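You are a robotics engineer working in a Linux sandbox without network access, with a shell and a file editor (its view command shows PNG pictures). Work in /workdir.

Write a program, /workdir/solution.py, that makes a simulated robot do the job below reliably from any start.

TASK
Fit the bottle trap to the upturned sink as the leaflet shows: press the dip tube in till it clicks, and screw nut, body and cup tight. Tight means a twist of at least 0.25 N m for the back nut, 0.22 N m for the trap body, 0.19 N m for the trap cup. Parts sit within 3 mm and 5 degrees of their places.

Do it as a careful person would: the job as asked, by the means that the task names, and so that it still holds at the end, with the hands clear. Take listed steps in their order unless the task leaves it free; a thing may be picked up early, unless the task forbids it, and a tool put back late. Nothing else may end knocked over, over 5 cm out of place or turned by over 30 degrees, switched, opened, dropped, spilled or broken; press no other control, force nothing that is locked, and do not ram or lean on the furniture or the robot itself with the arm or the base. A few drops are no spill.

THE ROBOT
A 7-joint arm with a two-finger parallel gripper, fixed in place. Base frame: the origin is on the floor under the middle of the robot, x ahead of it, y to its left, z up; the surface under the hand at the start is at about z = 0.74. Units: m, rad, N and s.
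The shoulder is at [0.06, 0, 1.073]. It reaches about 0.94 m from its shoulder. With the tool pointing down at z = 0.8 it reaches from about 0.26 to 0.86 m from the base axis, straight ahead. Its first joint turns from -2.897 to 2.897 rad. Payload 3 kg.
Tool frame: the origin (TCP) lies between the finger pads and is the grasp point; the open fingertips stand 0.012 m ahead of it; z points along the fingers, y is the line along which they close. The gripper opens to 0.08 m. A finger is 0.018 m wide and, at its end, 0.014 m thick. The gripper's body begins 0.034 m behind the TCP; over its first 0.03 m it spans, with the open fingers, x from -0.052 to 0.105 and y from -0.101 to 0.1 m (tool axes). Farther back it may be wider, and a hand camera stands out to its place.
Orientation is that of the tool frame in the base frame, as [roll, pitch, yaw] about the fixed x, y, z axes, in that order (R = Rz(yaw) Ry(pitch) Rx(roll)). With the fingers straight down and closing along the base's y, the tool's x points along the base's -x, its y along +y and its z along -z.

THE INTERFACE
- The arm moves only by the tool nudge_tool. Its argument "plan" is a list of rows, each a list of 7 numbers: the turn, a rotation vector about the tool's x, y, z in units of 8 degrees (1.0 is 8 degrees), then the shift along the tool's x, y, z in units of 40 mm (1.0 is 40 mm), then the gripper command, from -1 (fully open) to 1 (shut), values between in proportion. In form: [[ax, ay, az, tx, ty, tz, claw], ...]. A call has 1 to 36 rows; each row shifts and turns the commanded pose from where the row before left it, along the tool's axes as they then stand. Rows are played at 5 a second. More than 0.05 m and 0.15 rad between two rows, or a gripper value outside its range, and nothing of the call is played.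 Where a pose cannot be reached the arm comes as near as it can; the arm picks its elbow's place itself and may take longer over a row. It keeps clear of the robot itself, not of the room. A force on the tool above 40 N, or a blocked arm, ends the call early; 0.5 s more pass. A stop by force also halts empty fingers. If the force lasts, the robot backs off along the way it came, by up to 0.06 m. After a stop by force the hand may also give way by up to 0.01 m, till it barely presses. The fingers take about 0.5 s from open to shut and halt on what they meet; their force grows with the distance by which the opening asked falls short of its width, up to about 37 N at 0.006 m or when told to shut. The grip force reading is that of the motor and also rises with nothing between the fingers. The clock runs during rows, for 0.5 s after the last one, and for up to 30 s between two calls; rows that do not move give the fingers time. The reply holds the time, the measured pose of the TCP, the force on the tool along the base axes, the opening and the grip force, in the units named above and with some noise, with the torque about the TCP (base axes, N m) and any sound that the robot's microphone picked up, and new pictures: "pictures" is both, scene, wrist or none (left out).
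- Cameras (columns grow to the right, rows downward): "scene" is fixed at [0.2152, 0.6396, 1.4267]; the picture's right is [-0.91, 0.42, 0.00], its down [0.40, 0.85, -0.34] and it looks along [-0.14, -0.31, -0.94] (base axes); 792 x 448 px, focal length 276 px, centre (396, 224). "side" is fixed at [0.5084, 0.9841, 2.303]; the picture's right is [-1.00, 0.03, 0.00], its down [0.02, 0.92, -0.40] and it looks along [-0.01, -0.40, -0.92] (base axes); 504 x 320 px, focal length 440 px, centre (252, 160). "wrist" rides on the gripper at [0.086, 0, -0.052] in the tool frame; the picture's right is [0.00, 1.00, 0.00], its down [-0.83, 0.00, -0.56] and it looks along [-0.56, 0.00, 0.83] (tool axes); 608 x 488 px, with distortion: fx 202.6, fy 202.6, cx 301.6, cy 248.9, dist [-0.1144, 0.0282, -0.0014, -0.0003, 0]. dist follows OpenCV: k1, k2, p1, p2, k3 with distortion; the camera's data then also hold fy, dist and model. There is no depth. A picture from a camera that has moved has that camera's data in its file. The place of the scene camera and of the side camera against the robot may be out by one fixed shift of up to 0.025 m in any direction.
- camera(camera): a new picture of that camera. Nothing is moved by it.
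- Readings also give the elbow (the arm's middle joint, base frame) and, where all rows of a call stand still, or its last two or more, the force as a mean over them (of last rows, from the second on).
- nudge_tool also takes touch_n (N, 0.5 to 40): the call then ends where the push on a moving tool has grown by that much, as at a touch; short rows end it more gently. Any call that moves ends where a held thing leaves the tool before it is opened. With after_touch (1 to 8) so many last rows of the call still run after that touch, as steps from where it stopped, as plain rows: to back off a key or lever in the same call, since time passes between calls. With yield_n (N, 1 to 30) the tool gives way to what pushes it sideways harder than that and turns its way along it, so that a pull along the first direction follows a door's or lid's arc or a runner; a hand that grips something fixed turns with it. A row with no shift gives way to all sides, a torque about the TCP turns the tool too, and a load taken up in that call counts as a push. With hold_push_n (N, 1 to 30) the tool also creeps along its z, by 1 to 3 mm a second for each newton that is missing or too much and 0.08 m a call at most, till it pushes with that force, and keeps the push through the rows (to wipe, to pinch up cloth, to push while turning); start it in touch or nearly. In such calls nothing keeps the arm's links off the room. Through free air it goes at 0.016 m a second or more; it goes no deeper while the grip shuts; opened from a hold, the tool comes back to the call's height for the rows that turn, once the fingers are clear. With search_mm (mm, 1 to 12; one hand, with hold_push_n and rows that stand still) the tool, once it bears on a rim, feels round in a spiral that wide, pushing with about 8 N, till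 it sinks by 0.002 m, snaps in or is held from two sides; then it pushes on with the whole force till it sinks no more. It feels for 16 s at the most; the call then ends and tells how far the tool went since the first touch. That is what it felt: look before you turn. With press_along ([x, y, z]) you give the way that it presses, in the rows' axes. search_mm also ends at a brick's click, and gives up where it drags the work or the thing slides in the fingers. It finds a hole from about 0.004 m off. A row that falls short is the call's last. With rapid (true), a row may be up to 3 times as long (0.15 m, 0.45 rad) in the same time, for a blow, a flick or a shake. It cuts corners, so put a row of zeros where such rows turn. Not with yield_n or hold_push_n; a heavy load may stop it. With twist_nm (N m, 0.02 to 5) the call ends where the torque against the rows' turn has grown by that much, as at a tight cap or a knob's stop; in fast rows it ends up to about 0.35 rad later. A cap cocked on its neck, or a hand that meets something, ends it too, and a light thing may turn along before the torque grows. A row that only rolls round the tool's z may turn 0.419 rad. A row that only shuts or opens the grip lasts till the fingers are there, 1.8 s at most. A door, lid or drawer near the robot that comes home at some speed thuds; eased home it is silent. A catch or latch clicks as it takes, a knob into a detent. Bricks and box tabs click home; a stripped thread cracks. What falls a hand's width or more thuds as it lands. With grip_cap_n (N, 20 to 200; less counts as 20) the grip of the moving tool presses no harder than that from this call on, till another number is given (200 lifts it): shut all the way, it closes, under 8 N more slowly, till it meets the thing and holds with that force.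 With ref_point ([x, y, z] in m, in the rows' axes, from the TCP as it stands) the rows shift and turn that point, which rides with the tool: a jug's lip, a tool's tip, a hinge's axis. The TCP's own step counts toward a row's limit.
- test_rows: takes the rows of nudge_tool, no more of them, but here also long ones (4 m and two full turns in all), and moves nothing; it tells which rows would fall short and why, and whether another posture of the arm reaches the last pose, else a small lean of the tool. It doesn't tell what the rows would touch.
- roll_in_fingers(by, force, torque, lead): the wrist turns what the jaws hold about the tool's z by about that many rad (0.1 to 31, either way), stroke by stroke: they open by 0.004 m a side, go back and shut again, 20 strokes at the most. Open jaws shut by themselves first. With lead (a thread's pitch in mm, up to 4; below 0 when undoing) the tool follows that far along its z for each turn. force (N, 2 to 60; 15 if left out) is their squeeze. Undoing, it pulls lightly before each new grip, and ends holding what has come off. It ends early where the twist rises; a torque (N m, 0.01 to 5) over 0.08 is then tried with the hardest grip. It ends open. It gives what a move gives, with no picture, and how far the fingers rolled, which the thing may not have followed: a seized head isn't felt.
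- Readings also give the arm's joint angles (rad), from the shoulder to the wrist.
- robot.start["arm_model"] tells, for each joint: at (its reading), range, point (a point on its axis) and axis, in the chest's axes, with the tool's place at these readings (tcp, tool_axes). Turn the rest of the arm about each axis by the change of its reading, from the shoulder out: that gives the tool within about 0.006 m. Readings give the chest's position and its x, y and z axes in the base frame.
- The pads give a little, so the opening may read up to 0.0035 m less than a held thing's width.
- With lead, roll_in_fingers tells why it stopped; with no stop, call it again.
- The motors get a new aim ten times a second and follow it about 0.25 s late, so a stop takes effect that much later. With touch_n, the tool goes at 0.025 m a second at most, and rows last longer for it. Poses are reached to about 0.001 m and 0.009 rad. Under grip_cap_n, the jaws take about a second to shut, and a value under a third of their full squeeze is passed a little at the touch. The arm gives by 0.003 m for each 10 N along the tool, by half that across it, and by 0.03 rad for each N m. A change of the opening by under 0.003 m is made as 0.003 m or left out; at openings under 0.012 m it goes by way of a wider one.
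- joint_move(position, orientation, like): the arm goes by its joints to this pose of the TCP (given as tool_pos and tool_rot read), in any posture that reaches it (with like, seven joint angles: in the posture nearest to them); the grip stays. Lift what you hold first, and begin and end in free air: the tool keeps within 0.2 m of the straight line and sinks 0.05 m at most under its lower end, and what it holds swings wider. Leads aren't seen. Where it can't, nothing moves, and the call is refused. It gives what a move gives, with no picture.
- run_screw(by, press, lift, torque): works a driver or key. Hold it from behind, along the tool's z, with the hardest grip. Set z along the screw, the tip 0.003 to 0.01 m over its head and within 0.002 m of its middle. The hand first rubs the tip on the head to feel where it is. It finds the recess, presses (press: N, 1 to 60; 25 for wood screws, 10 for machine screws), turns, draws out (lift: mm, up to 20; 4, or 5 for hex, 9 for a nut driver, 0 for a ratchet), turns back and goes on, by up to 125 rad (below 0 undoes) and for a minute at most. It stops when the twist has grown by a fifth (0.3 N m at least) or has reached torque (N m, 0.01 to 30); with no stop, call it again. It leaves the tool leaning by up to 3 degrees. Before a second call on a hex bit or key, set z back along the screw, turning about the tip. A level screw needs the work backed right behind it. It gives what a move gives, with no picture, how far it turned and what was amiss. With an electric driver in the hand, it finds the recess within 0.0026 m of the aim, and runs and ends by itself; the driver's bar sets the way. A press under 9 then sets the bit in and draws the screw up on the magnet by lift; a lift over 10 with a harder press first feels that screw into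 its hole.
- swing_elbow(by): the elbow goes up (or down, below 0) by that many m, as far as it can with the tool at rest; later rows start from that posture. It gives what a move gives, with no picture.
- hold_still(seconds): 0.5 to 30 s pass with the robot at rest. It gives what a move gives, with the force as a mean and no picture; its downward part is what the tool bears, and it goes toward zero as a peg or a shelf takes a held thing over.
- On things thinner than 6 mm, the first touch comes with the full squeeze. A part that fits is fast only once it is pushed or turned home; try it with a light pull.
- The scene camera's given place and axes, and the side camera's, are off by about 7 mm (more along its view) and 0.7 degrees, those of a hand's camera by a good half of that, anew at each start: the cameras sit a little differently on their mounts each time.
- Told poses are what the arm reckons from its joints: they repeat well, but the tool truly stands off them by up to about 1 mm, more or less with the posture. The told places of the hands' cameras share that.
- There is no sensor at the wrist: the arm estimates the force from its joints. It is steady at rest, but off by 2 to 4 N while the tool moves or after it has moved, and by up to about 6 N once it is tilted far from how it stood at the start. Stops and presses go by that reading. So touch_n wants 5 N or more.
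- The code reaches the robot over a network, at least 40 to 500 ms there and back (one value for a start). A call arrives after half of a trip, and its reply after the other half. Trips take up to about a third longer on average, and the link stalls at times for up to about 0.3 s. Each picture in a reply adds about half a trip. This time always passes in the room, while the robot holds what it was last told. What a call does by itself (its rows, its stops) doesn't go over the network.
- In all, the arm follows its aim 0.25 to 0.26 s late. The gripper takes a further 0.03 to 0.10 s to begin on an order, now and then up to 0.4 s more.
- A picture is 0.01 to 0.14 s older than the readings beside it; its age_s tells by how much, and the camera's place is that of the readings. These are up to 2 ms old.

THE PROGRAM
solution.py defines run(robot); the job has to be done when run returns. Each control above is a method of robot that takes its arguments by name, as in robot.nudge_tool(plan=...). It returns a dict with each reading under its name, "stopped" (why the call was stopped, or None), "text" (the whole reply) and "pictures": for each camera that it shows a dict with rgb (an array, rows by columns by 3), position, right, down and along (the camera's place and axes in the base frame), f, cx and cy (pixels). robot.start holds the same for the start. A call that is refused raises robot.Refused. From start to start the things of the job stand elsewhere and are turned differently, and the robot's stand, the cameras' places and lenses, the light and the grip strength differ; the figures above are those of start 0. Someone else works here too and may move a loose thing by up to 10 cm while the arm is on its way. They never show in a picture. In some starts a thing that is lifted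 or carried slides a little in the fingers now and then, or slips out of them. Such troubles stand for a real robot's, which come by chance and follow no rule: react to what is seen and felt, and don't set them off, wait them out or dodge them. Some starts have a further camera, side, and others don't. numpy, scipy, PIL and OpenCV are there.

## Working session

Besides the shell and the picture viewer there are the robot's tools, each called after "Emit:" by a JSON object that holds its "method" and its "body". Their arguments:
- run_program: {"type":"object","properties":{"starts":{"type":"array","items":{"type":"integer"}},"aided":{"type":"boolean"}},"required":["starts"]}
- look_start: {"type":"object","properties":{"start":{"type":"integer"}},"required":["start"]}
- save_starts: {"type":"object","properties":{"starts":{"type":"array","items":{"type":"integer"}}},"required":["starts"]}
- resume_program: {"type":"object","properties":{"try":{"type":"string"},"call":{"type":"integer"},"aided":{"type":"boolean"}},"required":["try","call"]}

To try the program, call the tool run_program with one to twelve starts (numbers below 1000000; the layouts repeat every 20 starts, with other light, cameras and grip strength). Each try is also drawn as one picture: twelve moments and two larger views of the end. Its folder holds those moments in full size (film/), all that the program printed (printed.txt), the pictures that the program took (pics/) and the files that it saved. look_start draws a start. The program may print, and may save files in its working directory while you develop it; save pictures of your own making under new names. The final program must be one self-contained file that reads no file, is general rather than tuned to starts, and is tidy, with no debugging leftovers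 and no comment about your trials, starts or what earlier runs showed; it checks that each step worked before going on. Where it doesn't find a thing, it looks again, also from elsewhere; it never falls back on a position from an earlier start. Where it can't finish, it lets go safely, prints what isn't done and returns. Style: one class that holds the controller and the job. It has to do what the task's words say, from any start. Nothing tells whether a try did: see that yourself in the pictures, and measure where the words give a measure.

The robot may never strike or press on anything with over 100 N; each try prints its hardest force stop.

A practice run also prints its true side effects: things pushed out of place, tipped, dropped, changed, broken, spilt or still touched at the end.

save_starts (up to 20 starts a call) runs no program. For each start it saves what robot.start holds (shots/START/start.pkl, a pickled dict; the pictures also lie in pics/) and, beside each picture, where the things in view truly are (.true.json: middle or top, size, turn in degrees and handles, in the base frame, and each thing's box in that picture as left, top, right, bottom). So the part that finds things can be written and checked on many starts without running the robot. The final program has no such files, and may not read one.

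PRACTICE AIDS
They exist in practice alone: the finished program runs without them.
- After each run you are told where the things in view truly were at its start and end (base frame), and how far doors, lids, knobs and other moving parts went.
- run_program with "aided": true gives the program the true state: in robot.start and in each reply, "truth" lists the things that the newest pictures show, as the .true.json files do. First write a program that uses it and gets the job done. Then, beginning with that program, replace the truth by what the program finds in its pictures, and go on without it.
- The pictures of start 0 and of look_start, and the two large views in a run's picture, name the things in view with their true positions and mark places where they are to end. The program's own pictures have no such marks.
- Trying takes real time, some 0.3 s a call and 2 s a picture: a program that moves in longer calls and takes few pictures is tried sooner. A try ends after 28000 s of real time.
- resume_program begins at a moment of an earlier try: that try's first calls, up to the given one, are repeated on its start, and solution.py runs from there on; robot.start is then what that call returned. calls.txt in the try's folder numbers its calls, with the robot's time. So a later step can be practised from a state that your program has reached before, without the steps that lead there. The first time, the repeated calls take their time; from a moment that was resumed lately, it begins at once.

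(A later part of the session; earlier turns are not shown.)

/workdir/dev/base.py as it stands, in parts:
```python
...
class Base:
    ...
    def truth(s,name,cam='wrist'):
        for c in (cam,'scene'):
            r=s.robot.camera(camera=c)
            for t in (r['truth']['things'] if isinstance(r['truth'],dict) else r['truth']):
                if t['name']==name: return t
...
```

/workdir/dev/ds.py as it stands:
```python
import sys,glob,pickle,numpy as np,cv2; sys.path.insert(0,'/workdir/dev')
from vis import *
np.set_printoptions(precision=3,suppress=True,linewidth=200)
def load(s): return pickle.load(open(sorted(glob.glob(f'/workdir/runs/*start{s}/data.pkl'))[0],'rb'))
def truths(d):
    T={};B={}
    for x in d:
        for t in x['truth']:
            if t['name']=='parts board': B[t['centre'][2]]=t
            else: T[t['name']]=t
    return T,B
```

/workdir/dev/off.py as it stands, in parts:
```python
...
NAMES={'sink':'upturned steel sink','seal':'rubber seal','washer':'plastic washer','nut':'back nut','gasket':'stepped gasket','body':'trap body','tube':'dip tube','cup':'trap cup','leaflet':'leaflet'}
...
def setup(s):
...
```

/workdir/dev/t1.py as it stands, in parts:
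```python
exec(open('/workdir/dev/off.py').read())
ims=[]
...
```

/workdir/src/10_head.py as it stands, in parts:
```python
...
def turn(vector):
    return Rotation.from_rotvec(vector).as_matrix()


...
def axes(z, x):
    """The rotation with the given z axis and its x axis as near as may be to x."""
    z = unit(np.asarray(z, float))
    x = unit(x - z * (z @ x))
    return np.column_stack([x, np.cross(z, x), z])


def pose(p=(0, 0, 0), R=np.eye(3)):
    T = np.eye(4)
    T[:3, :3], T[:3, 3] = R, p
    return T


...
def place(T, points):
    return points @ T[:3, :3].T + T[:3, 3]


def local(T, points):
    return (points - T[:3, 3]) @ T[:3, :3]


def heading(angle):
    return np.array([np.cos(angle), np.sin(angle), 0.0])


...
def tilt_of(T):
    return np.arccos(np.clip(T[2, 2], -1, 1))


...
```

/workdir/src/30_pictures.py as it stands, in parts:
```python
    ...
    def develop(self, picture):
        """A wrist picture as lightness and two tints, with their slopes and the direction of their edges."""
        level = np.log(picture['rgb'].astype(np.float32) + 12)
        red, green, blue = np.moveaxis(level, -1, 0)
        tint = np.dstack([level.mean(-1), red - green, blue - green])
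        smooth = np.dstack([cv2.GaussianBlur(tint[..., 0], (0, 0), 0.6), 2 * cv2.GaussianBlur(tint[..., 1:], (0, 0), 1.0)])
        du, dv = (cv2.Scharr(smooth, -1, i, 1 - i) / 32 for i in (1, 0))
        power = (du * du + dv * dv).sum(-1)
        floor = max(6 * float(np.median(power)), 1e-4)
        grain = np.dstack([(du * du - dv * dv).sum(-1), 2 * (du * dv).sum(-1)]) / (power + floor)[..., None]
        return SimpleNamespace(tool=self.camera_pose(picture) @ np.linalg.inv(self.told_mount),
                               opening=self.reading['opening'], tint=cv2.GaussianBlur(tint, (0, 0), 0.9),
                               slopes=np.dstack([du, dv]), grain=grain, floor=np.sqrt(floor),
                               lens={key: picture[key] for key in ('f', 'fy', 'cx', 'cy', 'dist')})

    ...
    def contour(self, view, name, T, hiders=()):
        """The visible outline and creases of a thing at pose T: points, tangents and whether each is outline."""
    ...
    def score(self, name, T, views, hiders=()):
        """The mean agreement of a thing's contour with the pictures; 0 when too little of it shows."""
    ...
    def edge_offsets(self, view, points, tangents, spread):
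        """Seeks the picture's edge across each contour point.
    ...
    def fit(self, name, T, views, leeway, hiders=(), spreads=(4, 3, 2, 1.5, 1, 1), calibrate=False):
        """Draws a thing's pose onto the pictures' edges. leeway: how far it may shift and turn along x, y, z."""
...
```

View /workdir/dev/a.png

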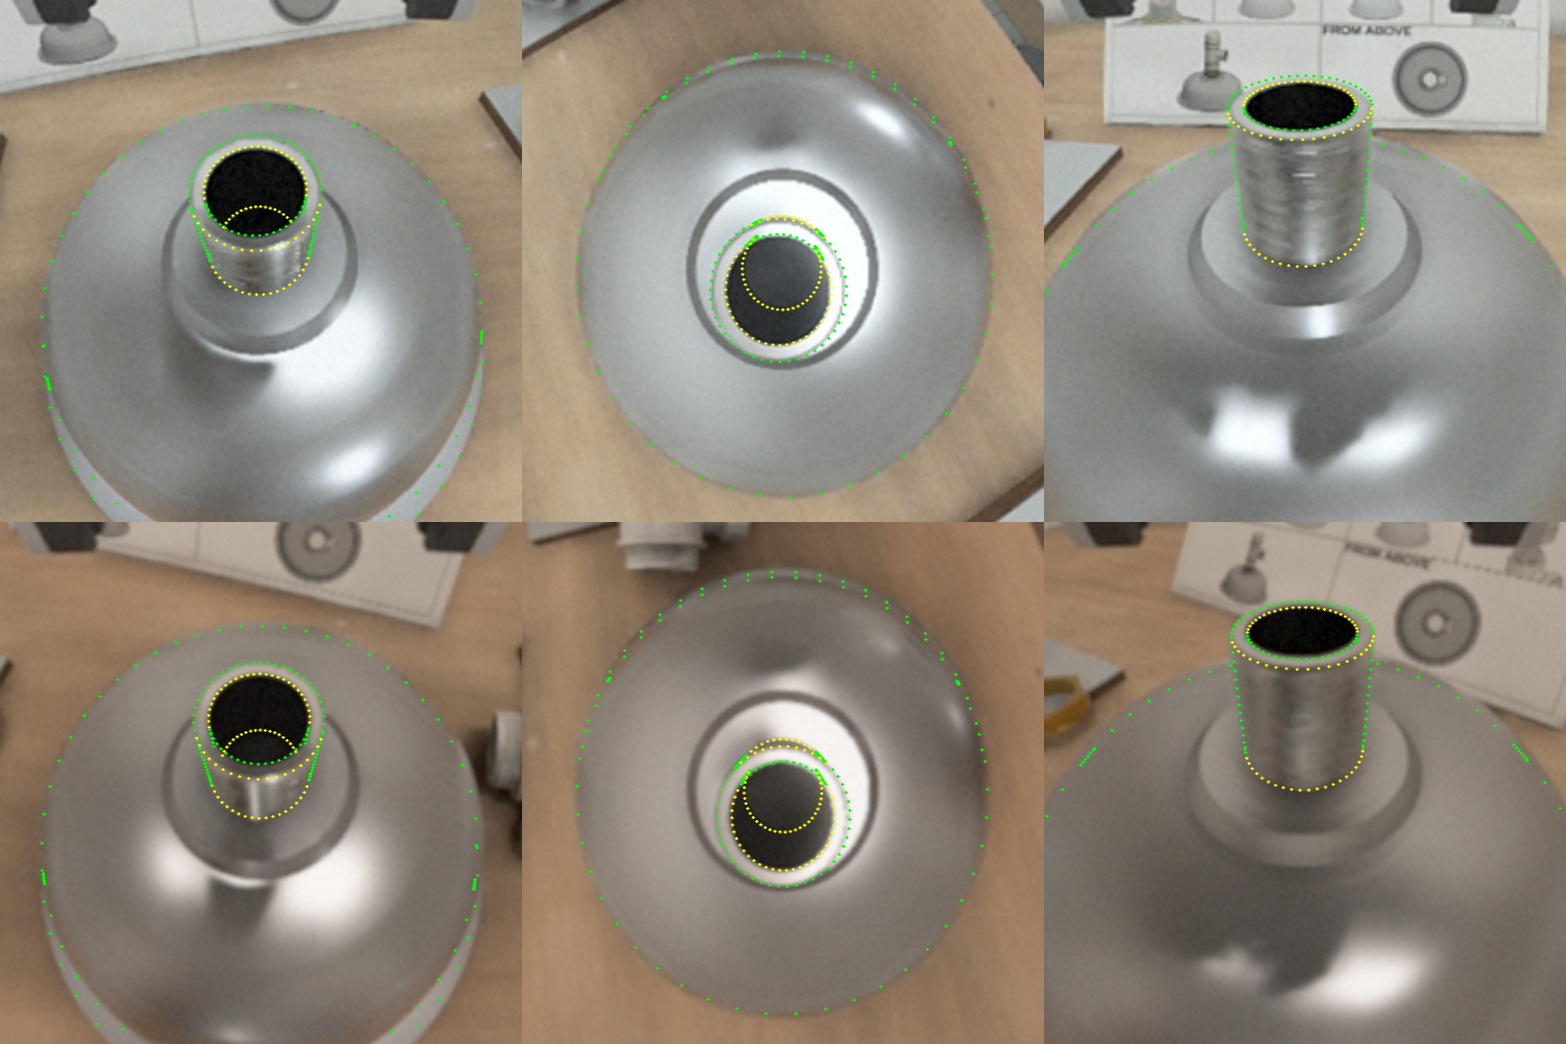

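```bash
cd /workdir; python3 - <<'EOF'
s=open('src/30_pictures.py').read()
a=s.index("        level = np.log("); b=s.index("        power =")
s=s[:a]+'''        level = picture['rgb'].astype(np.float32) + 12
        split = np.array([[1 / 3, 1, 0], [1 / 3, -1, -1], [1 / 3, 0, 1]], np.float32)
        tint, plain = np.log(level) @ split, level @ split
        smooth = np.dstack([cv2.GaussianBlur(plain[..., 0], (0, 0), 0.6), 1.5 * cv2.GaussianBlur(plain[..., 1:], (0, 0), 1.0)])
        around = cv2.GaussianBlur(plain[..., 0], (0, 0), 10)[..., None]
        du, dv = (cv2.Scharr(smooth, -1, i, 1 - i) / 32 / around for i in (1, 0))
'''+s[b:]
open('src/30_pictures.py','w').write(s)
EOF
cat > dev/t2.py <<'EOF'
exec(open('/workdir/dev/off.py').read())
import collections
def guesses(name,t,f):
    c=np.array(t['centre']); y=np.radians(t['yaw']); tl=np.radians(t['tilt']); cen=f.shapes[name].centre*[name=='body',0,1]; out=[]
    if name in('body','tube'):
        for sg in (1,-1):
            for roll in ((0,-0.26,-0.5) if name=='body' else (0,)):
              for dy in ((0,-0.1,0.1) if name=='body' else (0,)):
                ax=sg*heading(y+np.pi/2+dy)*np.sin(tl)+Z*np.cos(tl); R=axes(ax,heading(y)*np.cos(roll)+Z*np.sin(roll)); out.append(pose(c-R@cen,R))
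    else:
        for a in (np.arange(12)*np.pi/6 if t['tilt']>2 else [0]):
            R=turn(heading(a)*tl)@turn(Z*y); out.append(pose(c-R@cen,R))
    return out
def groups(f,name,T,views,acc,hiders=()):
    for v in views:
        p,t,o=f.contour(v,name,T,hiders)
        if not len(p): continue
        way,off,w=f.edge_offsets(v,p,t,1.2); l=local(T,p); wl=way@T[:3,:3]; tl=t@T[:3,:3]; tag=np.zeros(len(p),int)
        if name=='body':
            k=(l[:,0]>0.0287)|((l[:,0]>0.02)&(np.hypot(l[:,0],l[:,1])>0.0265)&(l[:,2]>0.035)&(l[:,2]<0.075)); tag[k]=1
            l[k]=(l[k]-OUTLET_HEIGHT*Z)[:,[1,2,0]]; wl[k]=wl[k][:,[1,2,0]]; tl[k]=tl[k][:,[1,2,0]]
        r=np.hypot(l[:,0],l[:,1]); rad=l*[1,1,0]/r[:,None]
        if name=='nut':
            an=np.arctan2(l[:,1],l[:,0]); fa=np.round(an/(np.pi/3))*np.pi/3; ap=r*np.cos(an-fa); k=(np.abs(ap-HEXAGON[1][0]*MM)<2e-5); r[k]=ap[k]; tag[k]=1
        for i in range(len(p)):
            ring=abs(tl[i,2])<0.01
            key=(tag[i],'ring',round(l[i,2]*1000,1),round(r[i]*1000,1)) if ring else (tag[i],'side',round(l[i,2]*100)*10,round(r[i]*2000)/2)
            acc[key].append((wl[i]@rad[i]*MM,wl[i,2]*MM,off[i],w[i]))
ACC=collections.defaultdict(lambda:collections.defaultdict(list)); ERR=collections.defaultdict(list); RES={}
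for s in range(20,40):
    f,V,d=setup(s); T,B=truths(d); t=T[NAMES['sink']]; S=pose([*t['centre'][:2],TABLE])
    S2=f.fit('sink',S,V['sink']+V['over'][:1],[0.02,0.02,1e-5,1e-5,1e-5,1e-5],spreads=(8,6,4,3,2,1.5,1,1),calibrate=True)
    ERR['sink'].append(np.r_[(S2[:3,3]-S[:3,3])*1000,0,f.score('sink',S2,V['sink'])]); groups(f,'sink',S2,V['sink'],ACC['sink']); f.things['sink']=S2
    RES[s]=dict(mount=f.mount,sink=S2)
    for name in ('seal','washer','gasket','nut','body','tube','cup'):
        vs=V.get(NAMES[name],[])+(V.get('end',[]) if name=='tube' else []); t=vs[-1].truth[NAMES[name]]; vs=[v for v in vs if v.truth.get(NAMES[name],{}).get('centre')==t['centre']]
        vs+=[v for v in V['board'] if v.truth.get(NAMES[name],{}).get('centre')==t['centre']]
        G=guesses(name,t,f); G.sort(key=lambda g:-f.score(name,g,vs)); 
        F=[f.fit(name,g,vs,[0.005]*3+[0.2]*3,spreads=(2,1.5,1,1,1)) for g in G[:2]]; sc=[f.score(name,g,vs) for g in F]; P=F[np.argmax(sc)]
        e=place(P,f.shapes[name].centre*[name=='body',0,1])-t['centre']; ERR[name].append(np.r_[e*1000,min(abs(tilt_of(P)/DEG-t['tilt']),abs(180-tilt_of(P)/DEG-t['tilt'])),max(sc)]); RES[s][name]=P; RES[s][name+'_t']=t
        groups(f,name,P,vs[:-2] or vs,ACC[name],('sink',))
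pickle.dump(RES,open('dev/res.pkl','wb'))
for n in ERR:
    E=np.array(ERR[n]); print(n,'mean',E.mean(0),'std',E.std(0),'max',np.abs(E).max(0),'minscore %.2f'%E[:,4].min())
    if len(sys.argv)>1 and n not in sys.argv[1:]: continue
    out=[]
    for k in sorted(ACC[n]):
        A=np.array(ACC[n][k])
        if len(A)<150 or A[:,3].mean()<0.3: continue
        x=np.zeros(2)
        for it in range(6):
            w=A[:,3]/(1+((A[:,2]-A[:,:2]@x)/0.8)**2)**2; x=np.linalg.solve((A[:,:2].T*w)@A[:,:2]+np.eye(2)*3,(A[:,:2].T*w)@A[:,2])
        out.append('%s%s z%g r%g: %+.1f %+.1f w%.1f'%('*'*k[0],k[1][0],k[2],k[3],x[0],x[1],A[:,3].mean()))
    print('   ',' | '.join(out))
EOF
time python3 dev/t2.py
```

```text
sink mean [ 0.07 -0.06  0.    0.    0.66] std [0.8  1.04 0.   0.   0.03] max [1.45 1.88 0.   0.   0.7 ] minscore 0.60
    r z2 r130: -0.4 +1.5 w0.9 | r z35 r114: -1.4 +0.6 w0.5 | r z54 r106: -0.9 +2.8 w0.8 | r z68 r93: +1.0 +0.8 w0.4 | r z88 r21: -0.1 +1.2 w0.8 | r z90 r16.3: -1.3 -1.0 w0.5 | r z134 r16.3: -0.1 -0.0 w1.0 | r z134 r21: -0.1 -0.8 w0.8 | s z40 r111: -0.0 -0.0 w0.7 | s z40 r112: +0.0 +0.0 w0.7 | s z40 r113.5: -0.1 -0.0 w0.7 | s z50 r107: -0.0 -0.0 w0.7 | s z50 r108: -0.1 -0.0 w0.7 | s z50 r109.5: -0.1 -0.0 w0.7 | s z90 r21: -0.1 +0.0 w0.8 | s z100 r16.5: -1.2 -0.0 w0.8 | s z100 r21: -0.1 -0.0 w0.8 | s z110 r16.5: -0.8 +0.0 w0.9 | s z110 r21: -0.1 +0.0 w0.8 | s z120 r16.5: -0.6 +0.0 w0.9 | s z120 r21: -0.1 -0.0 w0.8 | s z130 r16.5: -0.3 -0.0 w0.9 | s z130 r21: +0.0 -0.0 w0.7
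seal mean [ 0.13  0.01 -0.5   1.24  0.8 ] std [0.75 1.06 0.54 0.45 0.02] max [1.37 2.02 1.69 2.06 0.85] minscore 0.76
    r z0 r22: -0.3 +1.7 w0.9 | r z0 r29: -0.1 +0.9 w0.9 | r z5 r22: -0.6 -1.7 w0.9 | r z5 r29: +0.1 -0.7 w0.9 | s z0 r22: -0.5 +0.0 w0.9 | s z0 r29: -0.1 -0.0 w0.9
washer mean [ 0.18 -0.03 -0.62  0.79  0.94] std [0.83 1.09 0.24 0.25 0.02] max [1.6  1.95 1.02 1.18 0.96] minscore 0.90
    r z-0 r22: -0.4 +2.3 w1.0 | r z0 r28: -0.2 +2.3 w1.0 | r z4 r22: -0.4 -0.6 w1.0 | r z4 r28: +0.1 -0.4 w1.0 | s z0 r22: -0.4 +0.0 w1.0 | s z0 r28: -0.1 -0.0 w0.9
gasket mean [ 0.13 -0.11  0.63  1.27  0.93] std [0.81 0.93 0.35 0.76 0.03] max [1.38 1.8  1.21 3.24 0.96] minscore 0.88
    r z0 r12: +0.3 -0.0 w0.8 | r z0 r15.5: -0.1 +0.4 w0.9 | r z7 r20: -0.1 +0.7 w1.0 | r z11 r12: -0.4 -0.4 w1.0 | r z11 r20: +0.3 -0.8 w1.0 | s z10 r12: -0.6 -0.0 w0.9 | s z10 r20: -0.0 +0.0 w1.0
nut mean [0.15 0.12 0.07 0.65 0.76] std [0.86 1.09 0.41 0.48 0.04] max [1.8  2.49 0.84 2.04 0.83] minscore 0.68
    r z0 r21.7: -0.1 +0.3 w0.8 | r z0 r28: -0.3 -0.0 w0.9 | r z3 r25.4: -0.0 -0.2 w0.7 | r z3 r28: -0.1 -2.2 w0.9 | r z14 r21.7: -0.5 -0.3 w1.0 | r z14 r22.5: -1.3 -0.2 w1.0 | r z14 r22.9: -1.7 -0.3 w0.9 | r z14 r23.8: -2.5 -0.1 w0.8 | r z14 r25.1: +3.2 -0.3 w0.6 | r z14 r25.4: +1.0 -0.4 w0.8 | s z10 r21.5: -0.8 -0.0 w0.9 | s z10 r25.5: +0.5 +0.0 w0.9 | *r z3 r25.5: -0.1 -1.1 w0.7 | *r z14 r25.5: +0.2 -0.5 w0.9 | *s z0 r25.5: -0.2 -0.0 w0.5 | *s z10 r25.5: -0.2 +0.0 w0.5
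body mean [ 0.02 -0.21  0.04  0.35  0.57] std [0.79 1.07 0.45 0.26 0.05] max [1.52 1.9  1.47 1.07 0.65] minscore 0.46
    r z0 r21.5: +0.0 +0.2 w0.9 | r z-0 r27.5: -0.7 -0.1 w0.7 | r z21 r22.5: -0.3 +1.2 w0.7 | r z21 r27.5: -0.3 -0.7 w0.7 | r z32 r26: -0.5 +0.4 w0.8 | r z79 r26: -0.5 -0.6 w0.8 | r z79 r28.3: +0.0 +0.2 w0.7 | r z82.5 r22.5: +0.0 +0.2 w0.7 | r z82.5 r28.3: +0.0 -0.2 w0.8 | r z96 r18.7: +0.1 +0.0 w0.9 | r z96 r22.5: -0.6 +0.3 w0.7 | s z10 r27.5: +0.1 +0.0 w0.8 | s z20 r27.5: +0.0 +0.0 w0.7 | s z40 r26: +0.2 +0.0 w0.8 | s z50 r26: +0.2 +0.0 w0.8 | s z60 r26: +0.2 -0.0 w0.8 | s z70 r26: +0.2 +0.0 w0.8 | s z80 r28.5: +0.2 -0.0 w0.6 | s z90 r22.5: +0.5 -0.0 w0.7 | *r z39 r16: +0.3 +0.4 w0.7 | *r z39 r20.5: -0.6 +0.7 w0.7 | *r z55 r16: -0.2 +0.0 w0.8 | *r z55 r20.5: -0.3 +0.4 w0.7 | *s z30 r16: +0.3 -0.0 w0.9 | *s z40 r20.5: +0.1 +0.0 w0.7 | *s z50 r20.5: +0.2 +0.0 w0.8
tube mean [-0.06 -0.06 -0.49  0.66  0.54] std [0.83 0.94 0.44 0.58 0.22] max [1.53 2.01 0.99 2.15 0.79] minscore 0.03
    r z-0 r10.5: -0.0 -0.0 w0.7 | r z0 r11.5: -0.1 +0.1 w0.6 | r z1.5 r13: -0.3 -0.0 w0.5 | r z98 r10.5: +0.3 +0.0 w0.6 | r z98 r13: -0.2 +0.1 w0.6 | s z0 r13: -0.0 -0.0 w0.6 | s z10 r13: -0.0 -0.0 w0.6 | s z20 r13: -0.0 +0.0 w0.7 | s z30 r13: +0.0 +0.0 w0.7 | s z40 r13: -0.0 -0.0 w0.7 | s z50 r13: -0.0 +0.0 w0.6 | s z60 r13: -0.0 +0.0 w0.6 | s z70 r13: -0.0 -0.0 w0.6 | s z80 r13: -0.0 +0.0 w0.6 | s z90 r13: -0.0 +0.0 w0.6 | s z100 r13: -0.1 +0.0 w0.6
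cup mean [ 0.31 -0.2   0.86  1.04  0.62] std [0.9  0.98 0.54 0.52 0.05] max [2.03 1.83 1.99 2.03 0.73] minscore 0.54
    r z-0 r29: -0.5 +0.3 w0.7 | r z18 r26.5: +0.4 -0.5 w0.6 | r z18 r29: -0.0 +1.1 w0.7 | r z45 r26.5: +0.4 -0.2 w0.8 | r z49.5 r25: +0.4 -0.6 w0.9 | r z52 r22.5: +0.2 -0.6 w0.9 | s z0 r29: -0.1 -0.0 w0.7 | s z10 r29: -0.1 -0.0 w0.8 | s z20 r26.5: +0.7 +0.0 w0.8 | s z30 r26.5: +0.9 -0.0 w0.8 | s z40 r26.5: +0.6 -0.0 w0.8
real	1m3.857s
user	1m2.691s
sys	0m1.192s
```

```bash
cd /workdir; ls; ls dev src; wc -l src/*; cat src/10_head.py
```

```text
dev
pics
runs
shots
solution.py
src
start0
dev:
a.png
b.png
base.py
body.png
cal1.py
cal4.npy
collect.py
cup.png
ds.py
e1.py
e10.py
e11.py
e12.py
e13.py
e14.py
e15.py
e16.py
e17.py
e2.py
e3.py
e4.py
e5.py
e6.py
e7.py
e8.py
e9.py
gasket.png
kin.py
lay.py
leaf0.png
leaf1.png
leaf2.png
leaf3.png
leaf4.png
leaf5.png
leaf6.png
leaf7.png
leaf8.png
m.py
nut.png
off.py
p.sh
parts.png
rect.py
res.pkl
scene0.png
scene12.png
scene18.png
scene6.png
seal.png
sink.png
t1.py
t2.py
tube.png
vis.py
washer.png
wrist0.png
wrist1.png

src:
10_head.py
20_init.py
30_pictures.py
  186 src/10_head.py
   16 src/20_init.py
  150 src/30_pictures.py
  352 total
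"""Fits the bottle trap to the upturned sink, guided by the wrist camera and by touch."""
from types import SimpleNamespace

import cv2
import numpy as np
from scipy import ndimage
from scipy.spatial.transform import Rotation

MM = 0.001
DEG = np.pi / 180
X, Y, Z = np.eye(3)
TABLE = 0.74
BOARD = 0.752

# Turned parts: closed (radius, height) outlines in mm, the way up in which they are fitted.
OUTLINES = {
    'sink': [(0, 0), (130, 0), (130, 2), (119, 3), (114, 35), (106, 54), (93, 68), (75, 77), (45, 83), (37, 88),
             (21, 88), (21, 134), (16.3, 134), (16.3, 90), (0, 90)],
    'seal': [(22, 0), (29, 0), (29, 5), (22, 5)],
    'washer': [(22, 0), (28, 0), (28, 4), (22, 4)],
    'nut': [(21.7, 0), (28, 0), (28, 3), (25.4, 3), (25.4, 14), (21.7, 14)],
    'gasket': [(12, 0), (15.5, 0), (16, 7), (20, 7), (20, 11), (12, 11)],
    'body': [(21.5, 0), (27.5, 0), (27.5, 21), (22.5, 21), (22.5, 26), (26, 32), (26, 79), (28.3, 79), (28.3, 82.5),
             (22.5, 82.5), (22.5, 96), (18.7, 96), (18.7, 45), (13.7, 45), (13.7, 26), (10, 26), (10, 17), (21.5, 17)],
    'tube': [(10.5, 0), (11.5, 0), (13, 1.5), (13, 98), (10.5, 98)],
    'cup': [(23, 0), (29, 0), (29, 18), (26.5, 18), (26.5, 45), (25, 49.5), (22.5, 52), (19, 53), (0, 53), (0, 50),
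            (23, 50)],
}
HEXAGON = [(22.5, 3), (25.5, 3), (25.5, 14), (22.5, 14)]
OUTLET = [(13, 20), (16, 20), (16, 39), (20.5, 39), (20.5, 55), (16, 55), (16, 45), (13, 45)]
OUTLET_HEIGHT = 56 * MM


def unit(v):
    return v / np.maximum(np.linalg.norm(v, axis=-1, keepdims=True), 1e-12)


def turn(vector):
    return Rotation.from_rotvec(vector).as_matrix()


def turn_of(R):
    return Rotation.from_matrix(R).as_rotvec()


def axes(z, x):
    """The rotation with the given z axis and its x axis as near as may be to x."""
    z = unit(np.asarray(z, float))
    x = unit(x - z * (z @ x))
    return np.column_stack([x, np.cross(z, x), z])


def pose(p=(0, 0, 0), R=np.eye(3)):
    T = np.eye(4)
    T[:3, :3], T[:3, 3] = R, p
    return T


def shifted(T, by):
    return pose(T[:3, 3] + by, T[:3, :3])


def place(T, points):
    return points @ T[:3, :3].T + T[:3, 3]


def local(T, points):
    return (points - T[:3, 3]) @ T[:3, :3]


def heading(angle):
    return np.array([np.cos(angle), np.sin(angle), 0.0])


def bearing(v):
    return np.arctan2(v[1], v[0])


def tilt_of(T):
    return np.arccos(np.clip(T[2, 2], -1, 1))


def sample(image, uv):
    """Interpolated values of an image at an array of (column, row) places."""
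    flat = uv.reshape(-1, 2).astype(np.float32)
    rows = np.resize(flat, (-(-len(flat) // 1000), 1000, 2))
    values = cv2.remap(image, rows, None, cv2.INTER_LINEAR)
    return values.reshape((-1,) + image.shape[2:])[:len(flat)].reshape(uv.shape[:-1] + image.shape[2:])


def lathe(outline, facets=48, frame=np.eye(4)):
    """A solid turned from an outline: its edges (point, tangent, two normals), skin points and distance function."""
    corners = np.array(outline, float) * MM
    sides = np.roll(corners, -1, 0) - corners
    normals = unit(sides[:, ::-1] * [1, -1])
    pitch = 2 * np.pi / facets
    cell = 0.25 * MM if corners.max() < 0.11 else 0.5 * MM
    pad = 10 * MM
    low, high = np.array([-pad, corners[:, 1].min() - pad]), corners.max(0) + pad
    inside = np.zeros(np.ceil((high - low) / cell).astype(int)[::-1] + 1, np.uint8)
    for mirror in (1, -1):
        cv2.fillPoly(inside, [np.round((corners * [mirror, 1] - low) / cell).astype(np.int32)], 1)
    table = (ndimage.distance_transform_edt(1 - inside) - ndimage.distance_transform_edt(inside) + inside) * cell

    def spin(rz, angle):
        return np.stack(np.broadcast_arrays(rz[0] * np.cos(angle), rz[0] * np.sin(angle), rz[1]), -1)

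    def distance(points):
        p = local(frame, points)
        r = np.hypot(p[..., 0], p[..., 1])
        if facets < 12:
            r = r * np.cos((np.arctan2(p[..., 1], p[..., 0]) + pitch / 2) % pitch - pitch / 2)
        rc, zc = np.minimum(r, high[0]), np.clip(p[..., 2], low[1], high[1])
        beyond = np.hypot(r - rc, p[..., 2] - zc)
        near = table[((zc - low[1]) / cell + 0.5).astype(int), ((rc - low[0]) / cell + 0.5).astype(int)]
        return np.where(beyond > 0, np.hypot(r - rc + pad * (r > rc), np.abs(p[..., 2] - zc) + pad * (p[..., 2] != zc)),
                        near).clip(near)

    edges, skin = [], []
    around = (np.arange(48) + 0.5) * np.pi / 24
    facing = np.round(around / pitch) * pitch if facets < 12 else around
    seams = (np.arange(facets) + 0.5) * pitch
    for corner, side, normal, before in zip(corners, sides, normals, np.roll(normals, 1, 0)):
        if corner[0] > 0:
            edges.append(np.stack([spin((corner[0] / np.cos(around - facing), corner[1]), around),
                                   spin((1, 0), facing + np.pi / 2), spin(before, facing), spin(normal, facing)], 1))
        count = int(np.ceil(np.linalg.norm(side) / (3.5 * MM)))
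        for k in range(count):
            r, z = corner + side * (k + 0.5) / count
            if r > 0:
                points = spin((r / np.cos(pitch / 2), z), seams)
                skin.append(points)
                if abs(side[1]) > 1.9 * MM:
                    edges.append(np.stack([points, spin(unit(side), seams), spin(normal, seams - pitch / 2),
                                           spin(normal, seams + pitch / 2)], 1))
    edges = np.concatenate(edges) @ frame[:3, :3].T
    edges[:, 0] += frame[:3, 3]
    return SimpleNamespace(edges=edges, skin=place(frame, np.concatenate(skin)), distance=distance)


def block(low, high, frame=np.eye(4), spacing=8 * MM):
    """A box between two corners given in mm, described like a turned solid."""
    low, high = np.array(low) * MM, np.array(high) * MM
    centre, half = (low + high) / 2, (high - low) / 2

    def distance(points):
        q = np.abs(local(frame, points) - centre) - half
        return np.linalg.norm(np.maximum(q, 0), axis=-1) + np.minimum(q.max(-1), 0)

    edges = []
    for i in range(3):
        t, u, v = np.roll(np.eye(3), -i, 0)
        count = int(np.ceil(2 * half[i] / spacing))
        edges += [[centre + half * (t * ((2 * k + 1) / count - 1) + a * u + b * v), t, a * u, b * v]
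                  for a in (-1, 1) for b in (-1, 1) for k in range(count)]
    edges = np.array(edges) @ frame[:3, :3].T
    edges[:, 0] += frame[:3, 3]
    grid = np.stack(np.meshgrid(*[np.linspace(-1, 1, int(np.ceil(2 * h / spacing)) + 1) for h in half]), -1)
    skin = centre + half * grid[np.abs(grid).max(-1) == 1]
    return SimpleNamespace(edges=edges, skin=place(frame, skin), distance=distance)


def union(*solids):
    """Several solids as one shape, with the ball that holds it."""
    def distance(points):
        return np.min([solid.distance(points) for solid in solids], 0)

    edges = np.concatenate([solid.edges for solid in solids])
    skin = np.concatenate([solid.skin for solid in solids])
    centre = (skin.min(0) + skin.max(0)) / 2
    return SimpleNamespace(edges=edges[distance(edges[:, 0]) > -0.6 * MM], skin=skin[distance(skin) > -0.6 * MM],
                           distance=distance, centre=centre, radius=np.linalg.norm(skin - centre, axis=1).max())


def build_shapes():
    solids = {name: [lathe(outline)] for name, outline in OUTLINES.items()}
    solids['nut'].append(lathe(HEXAGON, facets=6))
    solids['body'].append(lathe(OUTLET, frame=pose(OUTLET_HEIGHT * Z, axes(X, Y))))
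    board = block((-130, -145, 0), (130, 145, 12))
    solids['ring board'] = [board] + [block((x - 4, -35, 12), (x + 4, 35, 20)) for x in (-57, -21, 39, 75)]
    solids['peg board'] = [board, lathe([(0, 12), (9, 12), (9, 42), (0, 42)], frame=pose((-0.07, 0.11, 0)))]
    solids['leaflet'] = [block((-210, -1, 0), (210, 1, 282), pose(side * 96.5 * MM * Y, turn(side * 20 * DEG * X)),
                               15 * MM) for side in (-1, 1)]
    return {name: union(*parts) for name, parts in solids.items()}
```

```bash
cd /workdir; cat src/20_init.py src/30_pictures.py
```

```text
class TrapFitter:
    """The controller (pictures, arm and hand) and the job."""

    def __init__(self, robot):
        self.robot = robot
        self.reading = robot.start
        self.shapes = build_shapes()
        self.things = {}
        self.told_mount = np.linalg.inv(self.tool) @ self.camera_pose(robot.start['pictures']['wrist'])
        self.mount = self.told_mount.copy()
        self.board_tint = np.zeros(3, np.float32)

    @property
    def tool(self):
        return pose(self.reading['tool_pos'], Rotation.from_euler('xyz', self.reading['tool_rot']).as_matrix())

    # ------------------------------------------------------------------ pictures

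    @staticmethod
    def camera_pose(picture):
        return pose(picture['position'], Rotation.from_matrix(
            np.column_stack([picture['right'], picture['down'], picture['along']])).as_matrix())

    def develop(self, picture):
        """A wrist picture as lightness and two tints, with their slopes and the direction of their edges."""
        level = picture['rgb'].astype(np.float32) + 12
        split = np.array([[1 / 3, 1, 0], [1 / 3, -1, -1], [1 / 3, 0, 1]], np.float32)
        tint, plain = np.log(level) @ split, level @ split
        smooth = np.dstack([cv2.GaussianBlur(plain[..., 0], (0, 0), 0.6), 1.5 * cv2.GaussianBlur(plain[..., 1:], (0, 0), 1.0)])
        around = cv2.GaussianBlur(plain[..., 0], (0, 0), 10)[..., None]
        du, dv = (cv2.Scharr(smooth, -1, i, 1 - i) / 32 / around for i in (1, 0))
        power = (du * du + dv * dv).sum(-1)
        floor = max(6 * float(np.median(power)), 1e-4)
        grain = np.dstack([(du * du - dv * dv).sum(-1), 2 * (du * dv).sum(-1)]) / (power + floor)[..., None]
        return SimpleNamespace(tool=self.camera_pose(picture) @ np.linalg.inv(self.told_mount),
                               opening=self.reading['opening'], tint=cv2.GaussianBlur(tint, (0, 0), 0.9),
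                               slopes=np.dstack([du, dv]), grain=grain, floor=np.sqrt(floor),
                               lens={key: picture[key] for key in ('f', 'fy', 'cx', 'cy', 'dist')})

    def project(self, view, points):
        p = local(view.tool @ self.mount, points)
        depth = np.maximum(p[..., 2], 1e-3)
        x, y = np.clip(p[..., 0] / depth, -9, 9), np.clip(p[..., 1] / depth, -9, 9)
        k1, k2, p1, p2, k3 = view.lens['dist']
        r2 = x * x + y * y
        gain = 1 + r2 * (k1 + r2 * (k2 + r2 * k3))
        return np.stack([view.lens['cx'] + view.lens['f'] * (x * gain + 2 * p1 * x * y + p2 * (r2 + 2 * x * x)),
                         view.lens['cy'] + view.lens['fy'] * (y * gain + p1 * (r2 + 2 * y * y) + 2 * p2 * x * y)], -1)

    def in_sight(self, view, points):
        """Which points lie within the picture and are not behind the palm or a finger."""
        uv = self.project(view, points)
        seen = (uv > 6).all(-1) & (uv < np.array(view.tint.shape[1::-1]) - 7).all(-1)
        p, eye = local(view.tool, points), self.mount[:3, 3]
        for x in (11 * MM, 0, -11 * MM):
            share = (eye[0] - x) / np.maximum(eye[0] - p[..., 0], 1e-6)
            hit = eye + (p - eye) * share[..., None]
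            out, z = np.abs(hit[..., 1]) - view.opening / 2, hit[..., 2]
            finger = (z < 14 * MM) & (out > -1.5 * MM) & (out < np.interp(z, (-0.018, 0), (0.028, 0.016)))
            seen &= ~((share < 1) & (finger | (z < -26 * MM)))
        return seen

    def gap(self, points, names, within=np.inf):
        """The distance of points from the table and from the named things, exact up to `within`."""
        gap = points[..., 2] - TABLE
        for name in names:
            shape, p = self.shapes[name], local(self.things[name], points)
            near = np.linalg.norm(p - shape.centre, axis=-1) < shape.radius + within
            if near.any():
                gap[near] = np.minimum(gap[near], shape.distance(p[near]))
        return gap

    def others(self, *names):
        return [name for name in self.things if name not in names]

    def contour(self, view, name, T, hiders=()):
        """The visible outline and creases of a thing at pose T: points, tangents and whether each is outline."""
        shape, eye = self.shapes[name], (view.tool @ self.mount)[:3, 3]
        edges = shape.edges
        sight = unit(local(T, eye) - edges[:, 0])
        first, second = (edges[:, 2] * sight).sum(1), (edges[:, 3] * sight).sum(1)
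        outline = first * second < 0
        keep = outline | ((first > 0) & (second > 0) & ((edges[:, 2] * edges[:, 3]).sum(1) < 0.6))
        edges, sight, outline = edges[keep], sight[keep], outline[keep]
        reach = np.linspace(0.05, 1, 28) ** 1.7 * min(2 * shape.radius, 0.12)
        rays = (edges[:, 0] + 0.3 * MM * (edges[:, 2] + edges[:, 3]))[:, None] + sight[:, None] * reach[:, None]
        points = place(T, edges[:, 0])
        keep = (shape.distance(rays).min(1) > -0.1 * MM) & self.in_sight(view, points)
        if hiders:
            rays = points[:, None] + unit(eye - points)[:, None] * np.arange(3, 110, 4)[:, None] * MM
            keep &= self.gap(rays, hiders, 0).min(1) > 0
        return points[keep], edges[keep, 1] @ T[:3, :3].T, outline[keep]

    def trace(self, view, points, tangents):
        """Where contour points fall in a picture, and the contour's normals there."""
        uv = self.project(view, points)
        along = unit(self.project(view, points + 0.1 * MM * tangents) - uv)
        return uv, along[..., ::-1] * [1, -1]

    def agreement(self, grain, uv, normals):
        """From -1 to 1 for each contour point: how well an edge of the picture runs along it."""
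        value = sample(grain, uv)
        return (value[..., 0] * (normals[..., 0] ** 2 - normals[..., 1] ** 2)
                + value[..., 1] * 2 * normals[..., 0] * normals[..., 1])

    def score(self, name, T, views, hiders=()):
        """The mean agreement of a thing's contour with the pictures; 0 when too little of it shows."""
        values = []
        for view in views:
            points, tangents, _ = self.contour(view, name, T, hiders)
            if len(points):
                values.append(self.agreement(view.grain, *self.trace(view, points, tangents)))
        return sum(v.sum() for v in values) / max(sum(len(v) for v in values), 40 * len(views))

    def edge_offsets(self, view, points, tangents, spread):
        """Seeks the picture's edge across each contour point.

        Returns the way (px per m) in which the point moves across its contour, the edge's offset (px) and a weight.
        """
        uv, normals = self.trace(view, points, tangents)
        across = unit(np.cross(points - (view.tool @ self.mount)[:3, 3], tangents))
        gain = ((self.project(view, points + 0.1 * MM * across) - uv) * normals).sum(1) / (0.1 * MM)
        steps = np.arange(-np.ceil(4 * spread) - 1, np.ceil(4 * spread) + 2) / 2
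        line = uv[:, None] + normals[:, None] * steps[:, None]
        du, dv = sample(view.slopes[..., :3], line), sample(view.slopes[..., 3:], line)
        nu, nv = normals[:, 0, None, None], normals[:, 1, None, None]
        slope = np.linalg.norm(du * nu + dv * nv, axis=-1)
        clean = np.maximum(slope ** 2 - ((du * nv - dv * nu) ** 2).sum(-1), 0)
        left, mid, right = slope[:, :-2], slope[:, 1:-1], slope[:, 2:]
        strength = clean[:, 1:-1] / (mid ** 2 + 2 * view.floor ** 2) * ((mid >= left) & (mid > right))
        rows, best = np.arange(len(uv)), np.argmax(strength * np.sqrt(mid) * np.exp(-0.5 * (steps[1:-1] / spread) ** 2), 1)
        left, mid, right = left[rows, best], mid[rows, best], right[rows, best]
        offset = steps[1:-1][best] + np.clip(0.25 * (right - left) / (2 * mid - left - right + 1e-9), -0.25, 0.25)
        return across * gain[:, None], offset, strength[rows, best]

    def fit(self, name, T, views, leeway, hiders=(), spreads=(4, 3, 2, 1.5, 1, 1), calibrate=False):
        """Draws a thing's pose onto the pictures' edges. leeway: how far it may shift and turn along x, y, z."""
        start, centre = T, self.shapes[name].centre
        prior = 1 / np.r_[leeway, [5 * MM] * 3, [0.4 * DEG] * 3][:12 if calibrate else 6]
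        for spread in spreads:
            pivot, rows, offsets, weights = place(T, centre), [], [], []
            for view in views:
                points, tangents, outline = self.contour(view, name, T, hiders)
                if len(points):
                    way, offset, weight = self.edge_offsets(view, points, tangents, spread)
                    eye = view.tool @ self.mount
                    rows.append(np.hstack([way, np.cross(points - pivot, way), -way @ eye[:3, :3],
                                           -np.cross(points - eye[:3, 3], way) @ eye[:3, :3]])[:, :len(prior)])
                    offsets.append(offset)
                    weights.append(weight * np.where(outline, 1, 0.6))
            if not rows:
                break
            rows, offsets, weights = np.concatenate(rows), np.concatenate(offsets), np.concatenate(weights)
            drift = np.linalg.inv(self.told_mount) @ self.mount
            moved = np.r_[pivot - place(start, centre), turn_of(T[:3, :3] @ start[:3, :3].T),
                          drift[:3, 3], turn_of(drift[:3, :3])][:len(prior)]
            step = np.zeros(len(prior))
            for scale in (1.5, 1, 0.7, 0.5, 0.5):
                w = weights / (1 + ((offsets - rows @ step) / (scale * spread)) ** 2) ** 2
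                step = np.linalg.solve((rows.T * w) @ rows + np.diag(prior ** 2), (rows.T * w) @ offsets - prior ** 2 * moved)
            R = turn(step[3:6]) @ T[:3, :3]
            T = pose(pivot + step[:3] - R @ centre, R)
            if calibrate:
                self.mount = self.mount @ pose(step[6:9], turn(step[9:]))
        return T
```

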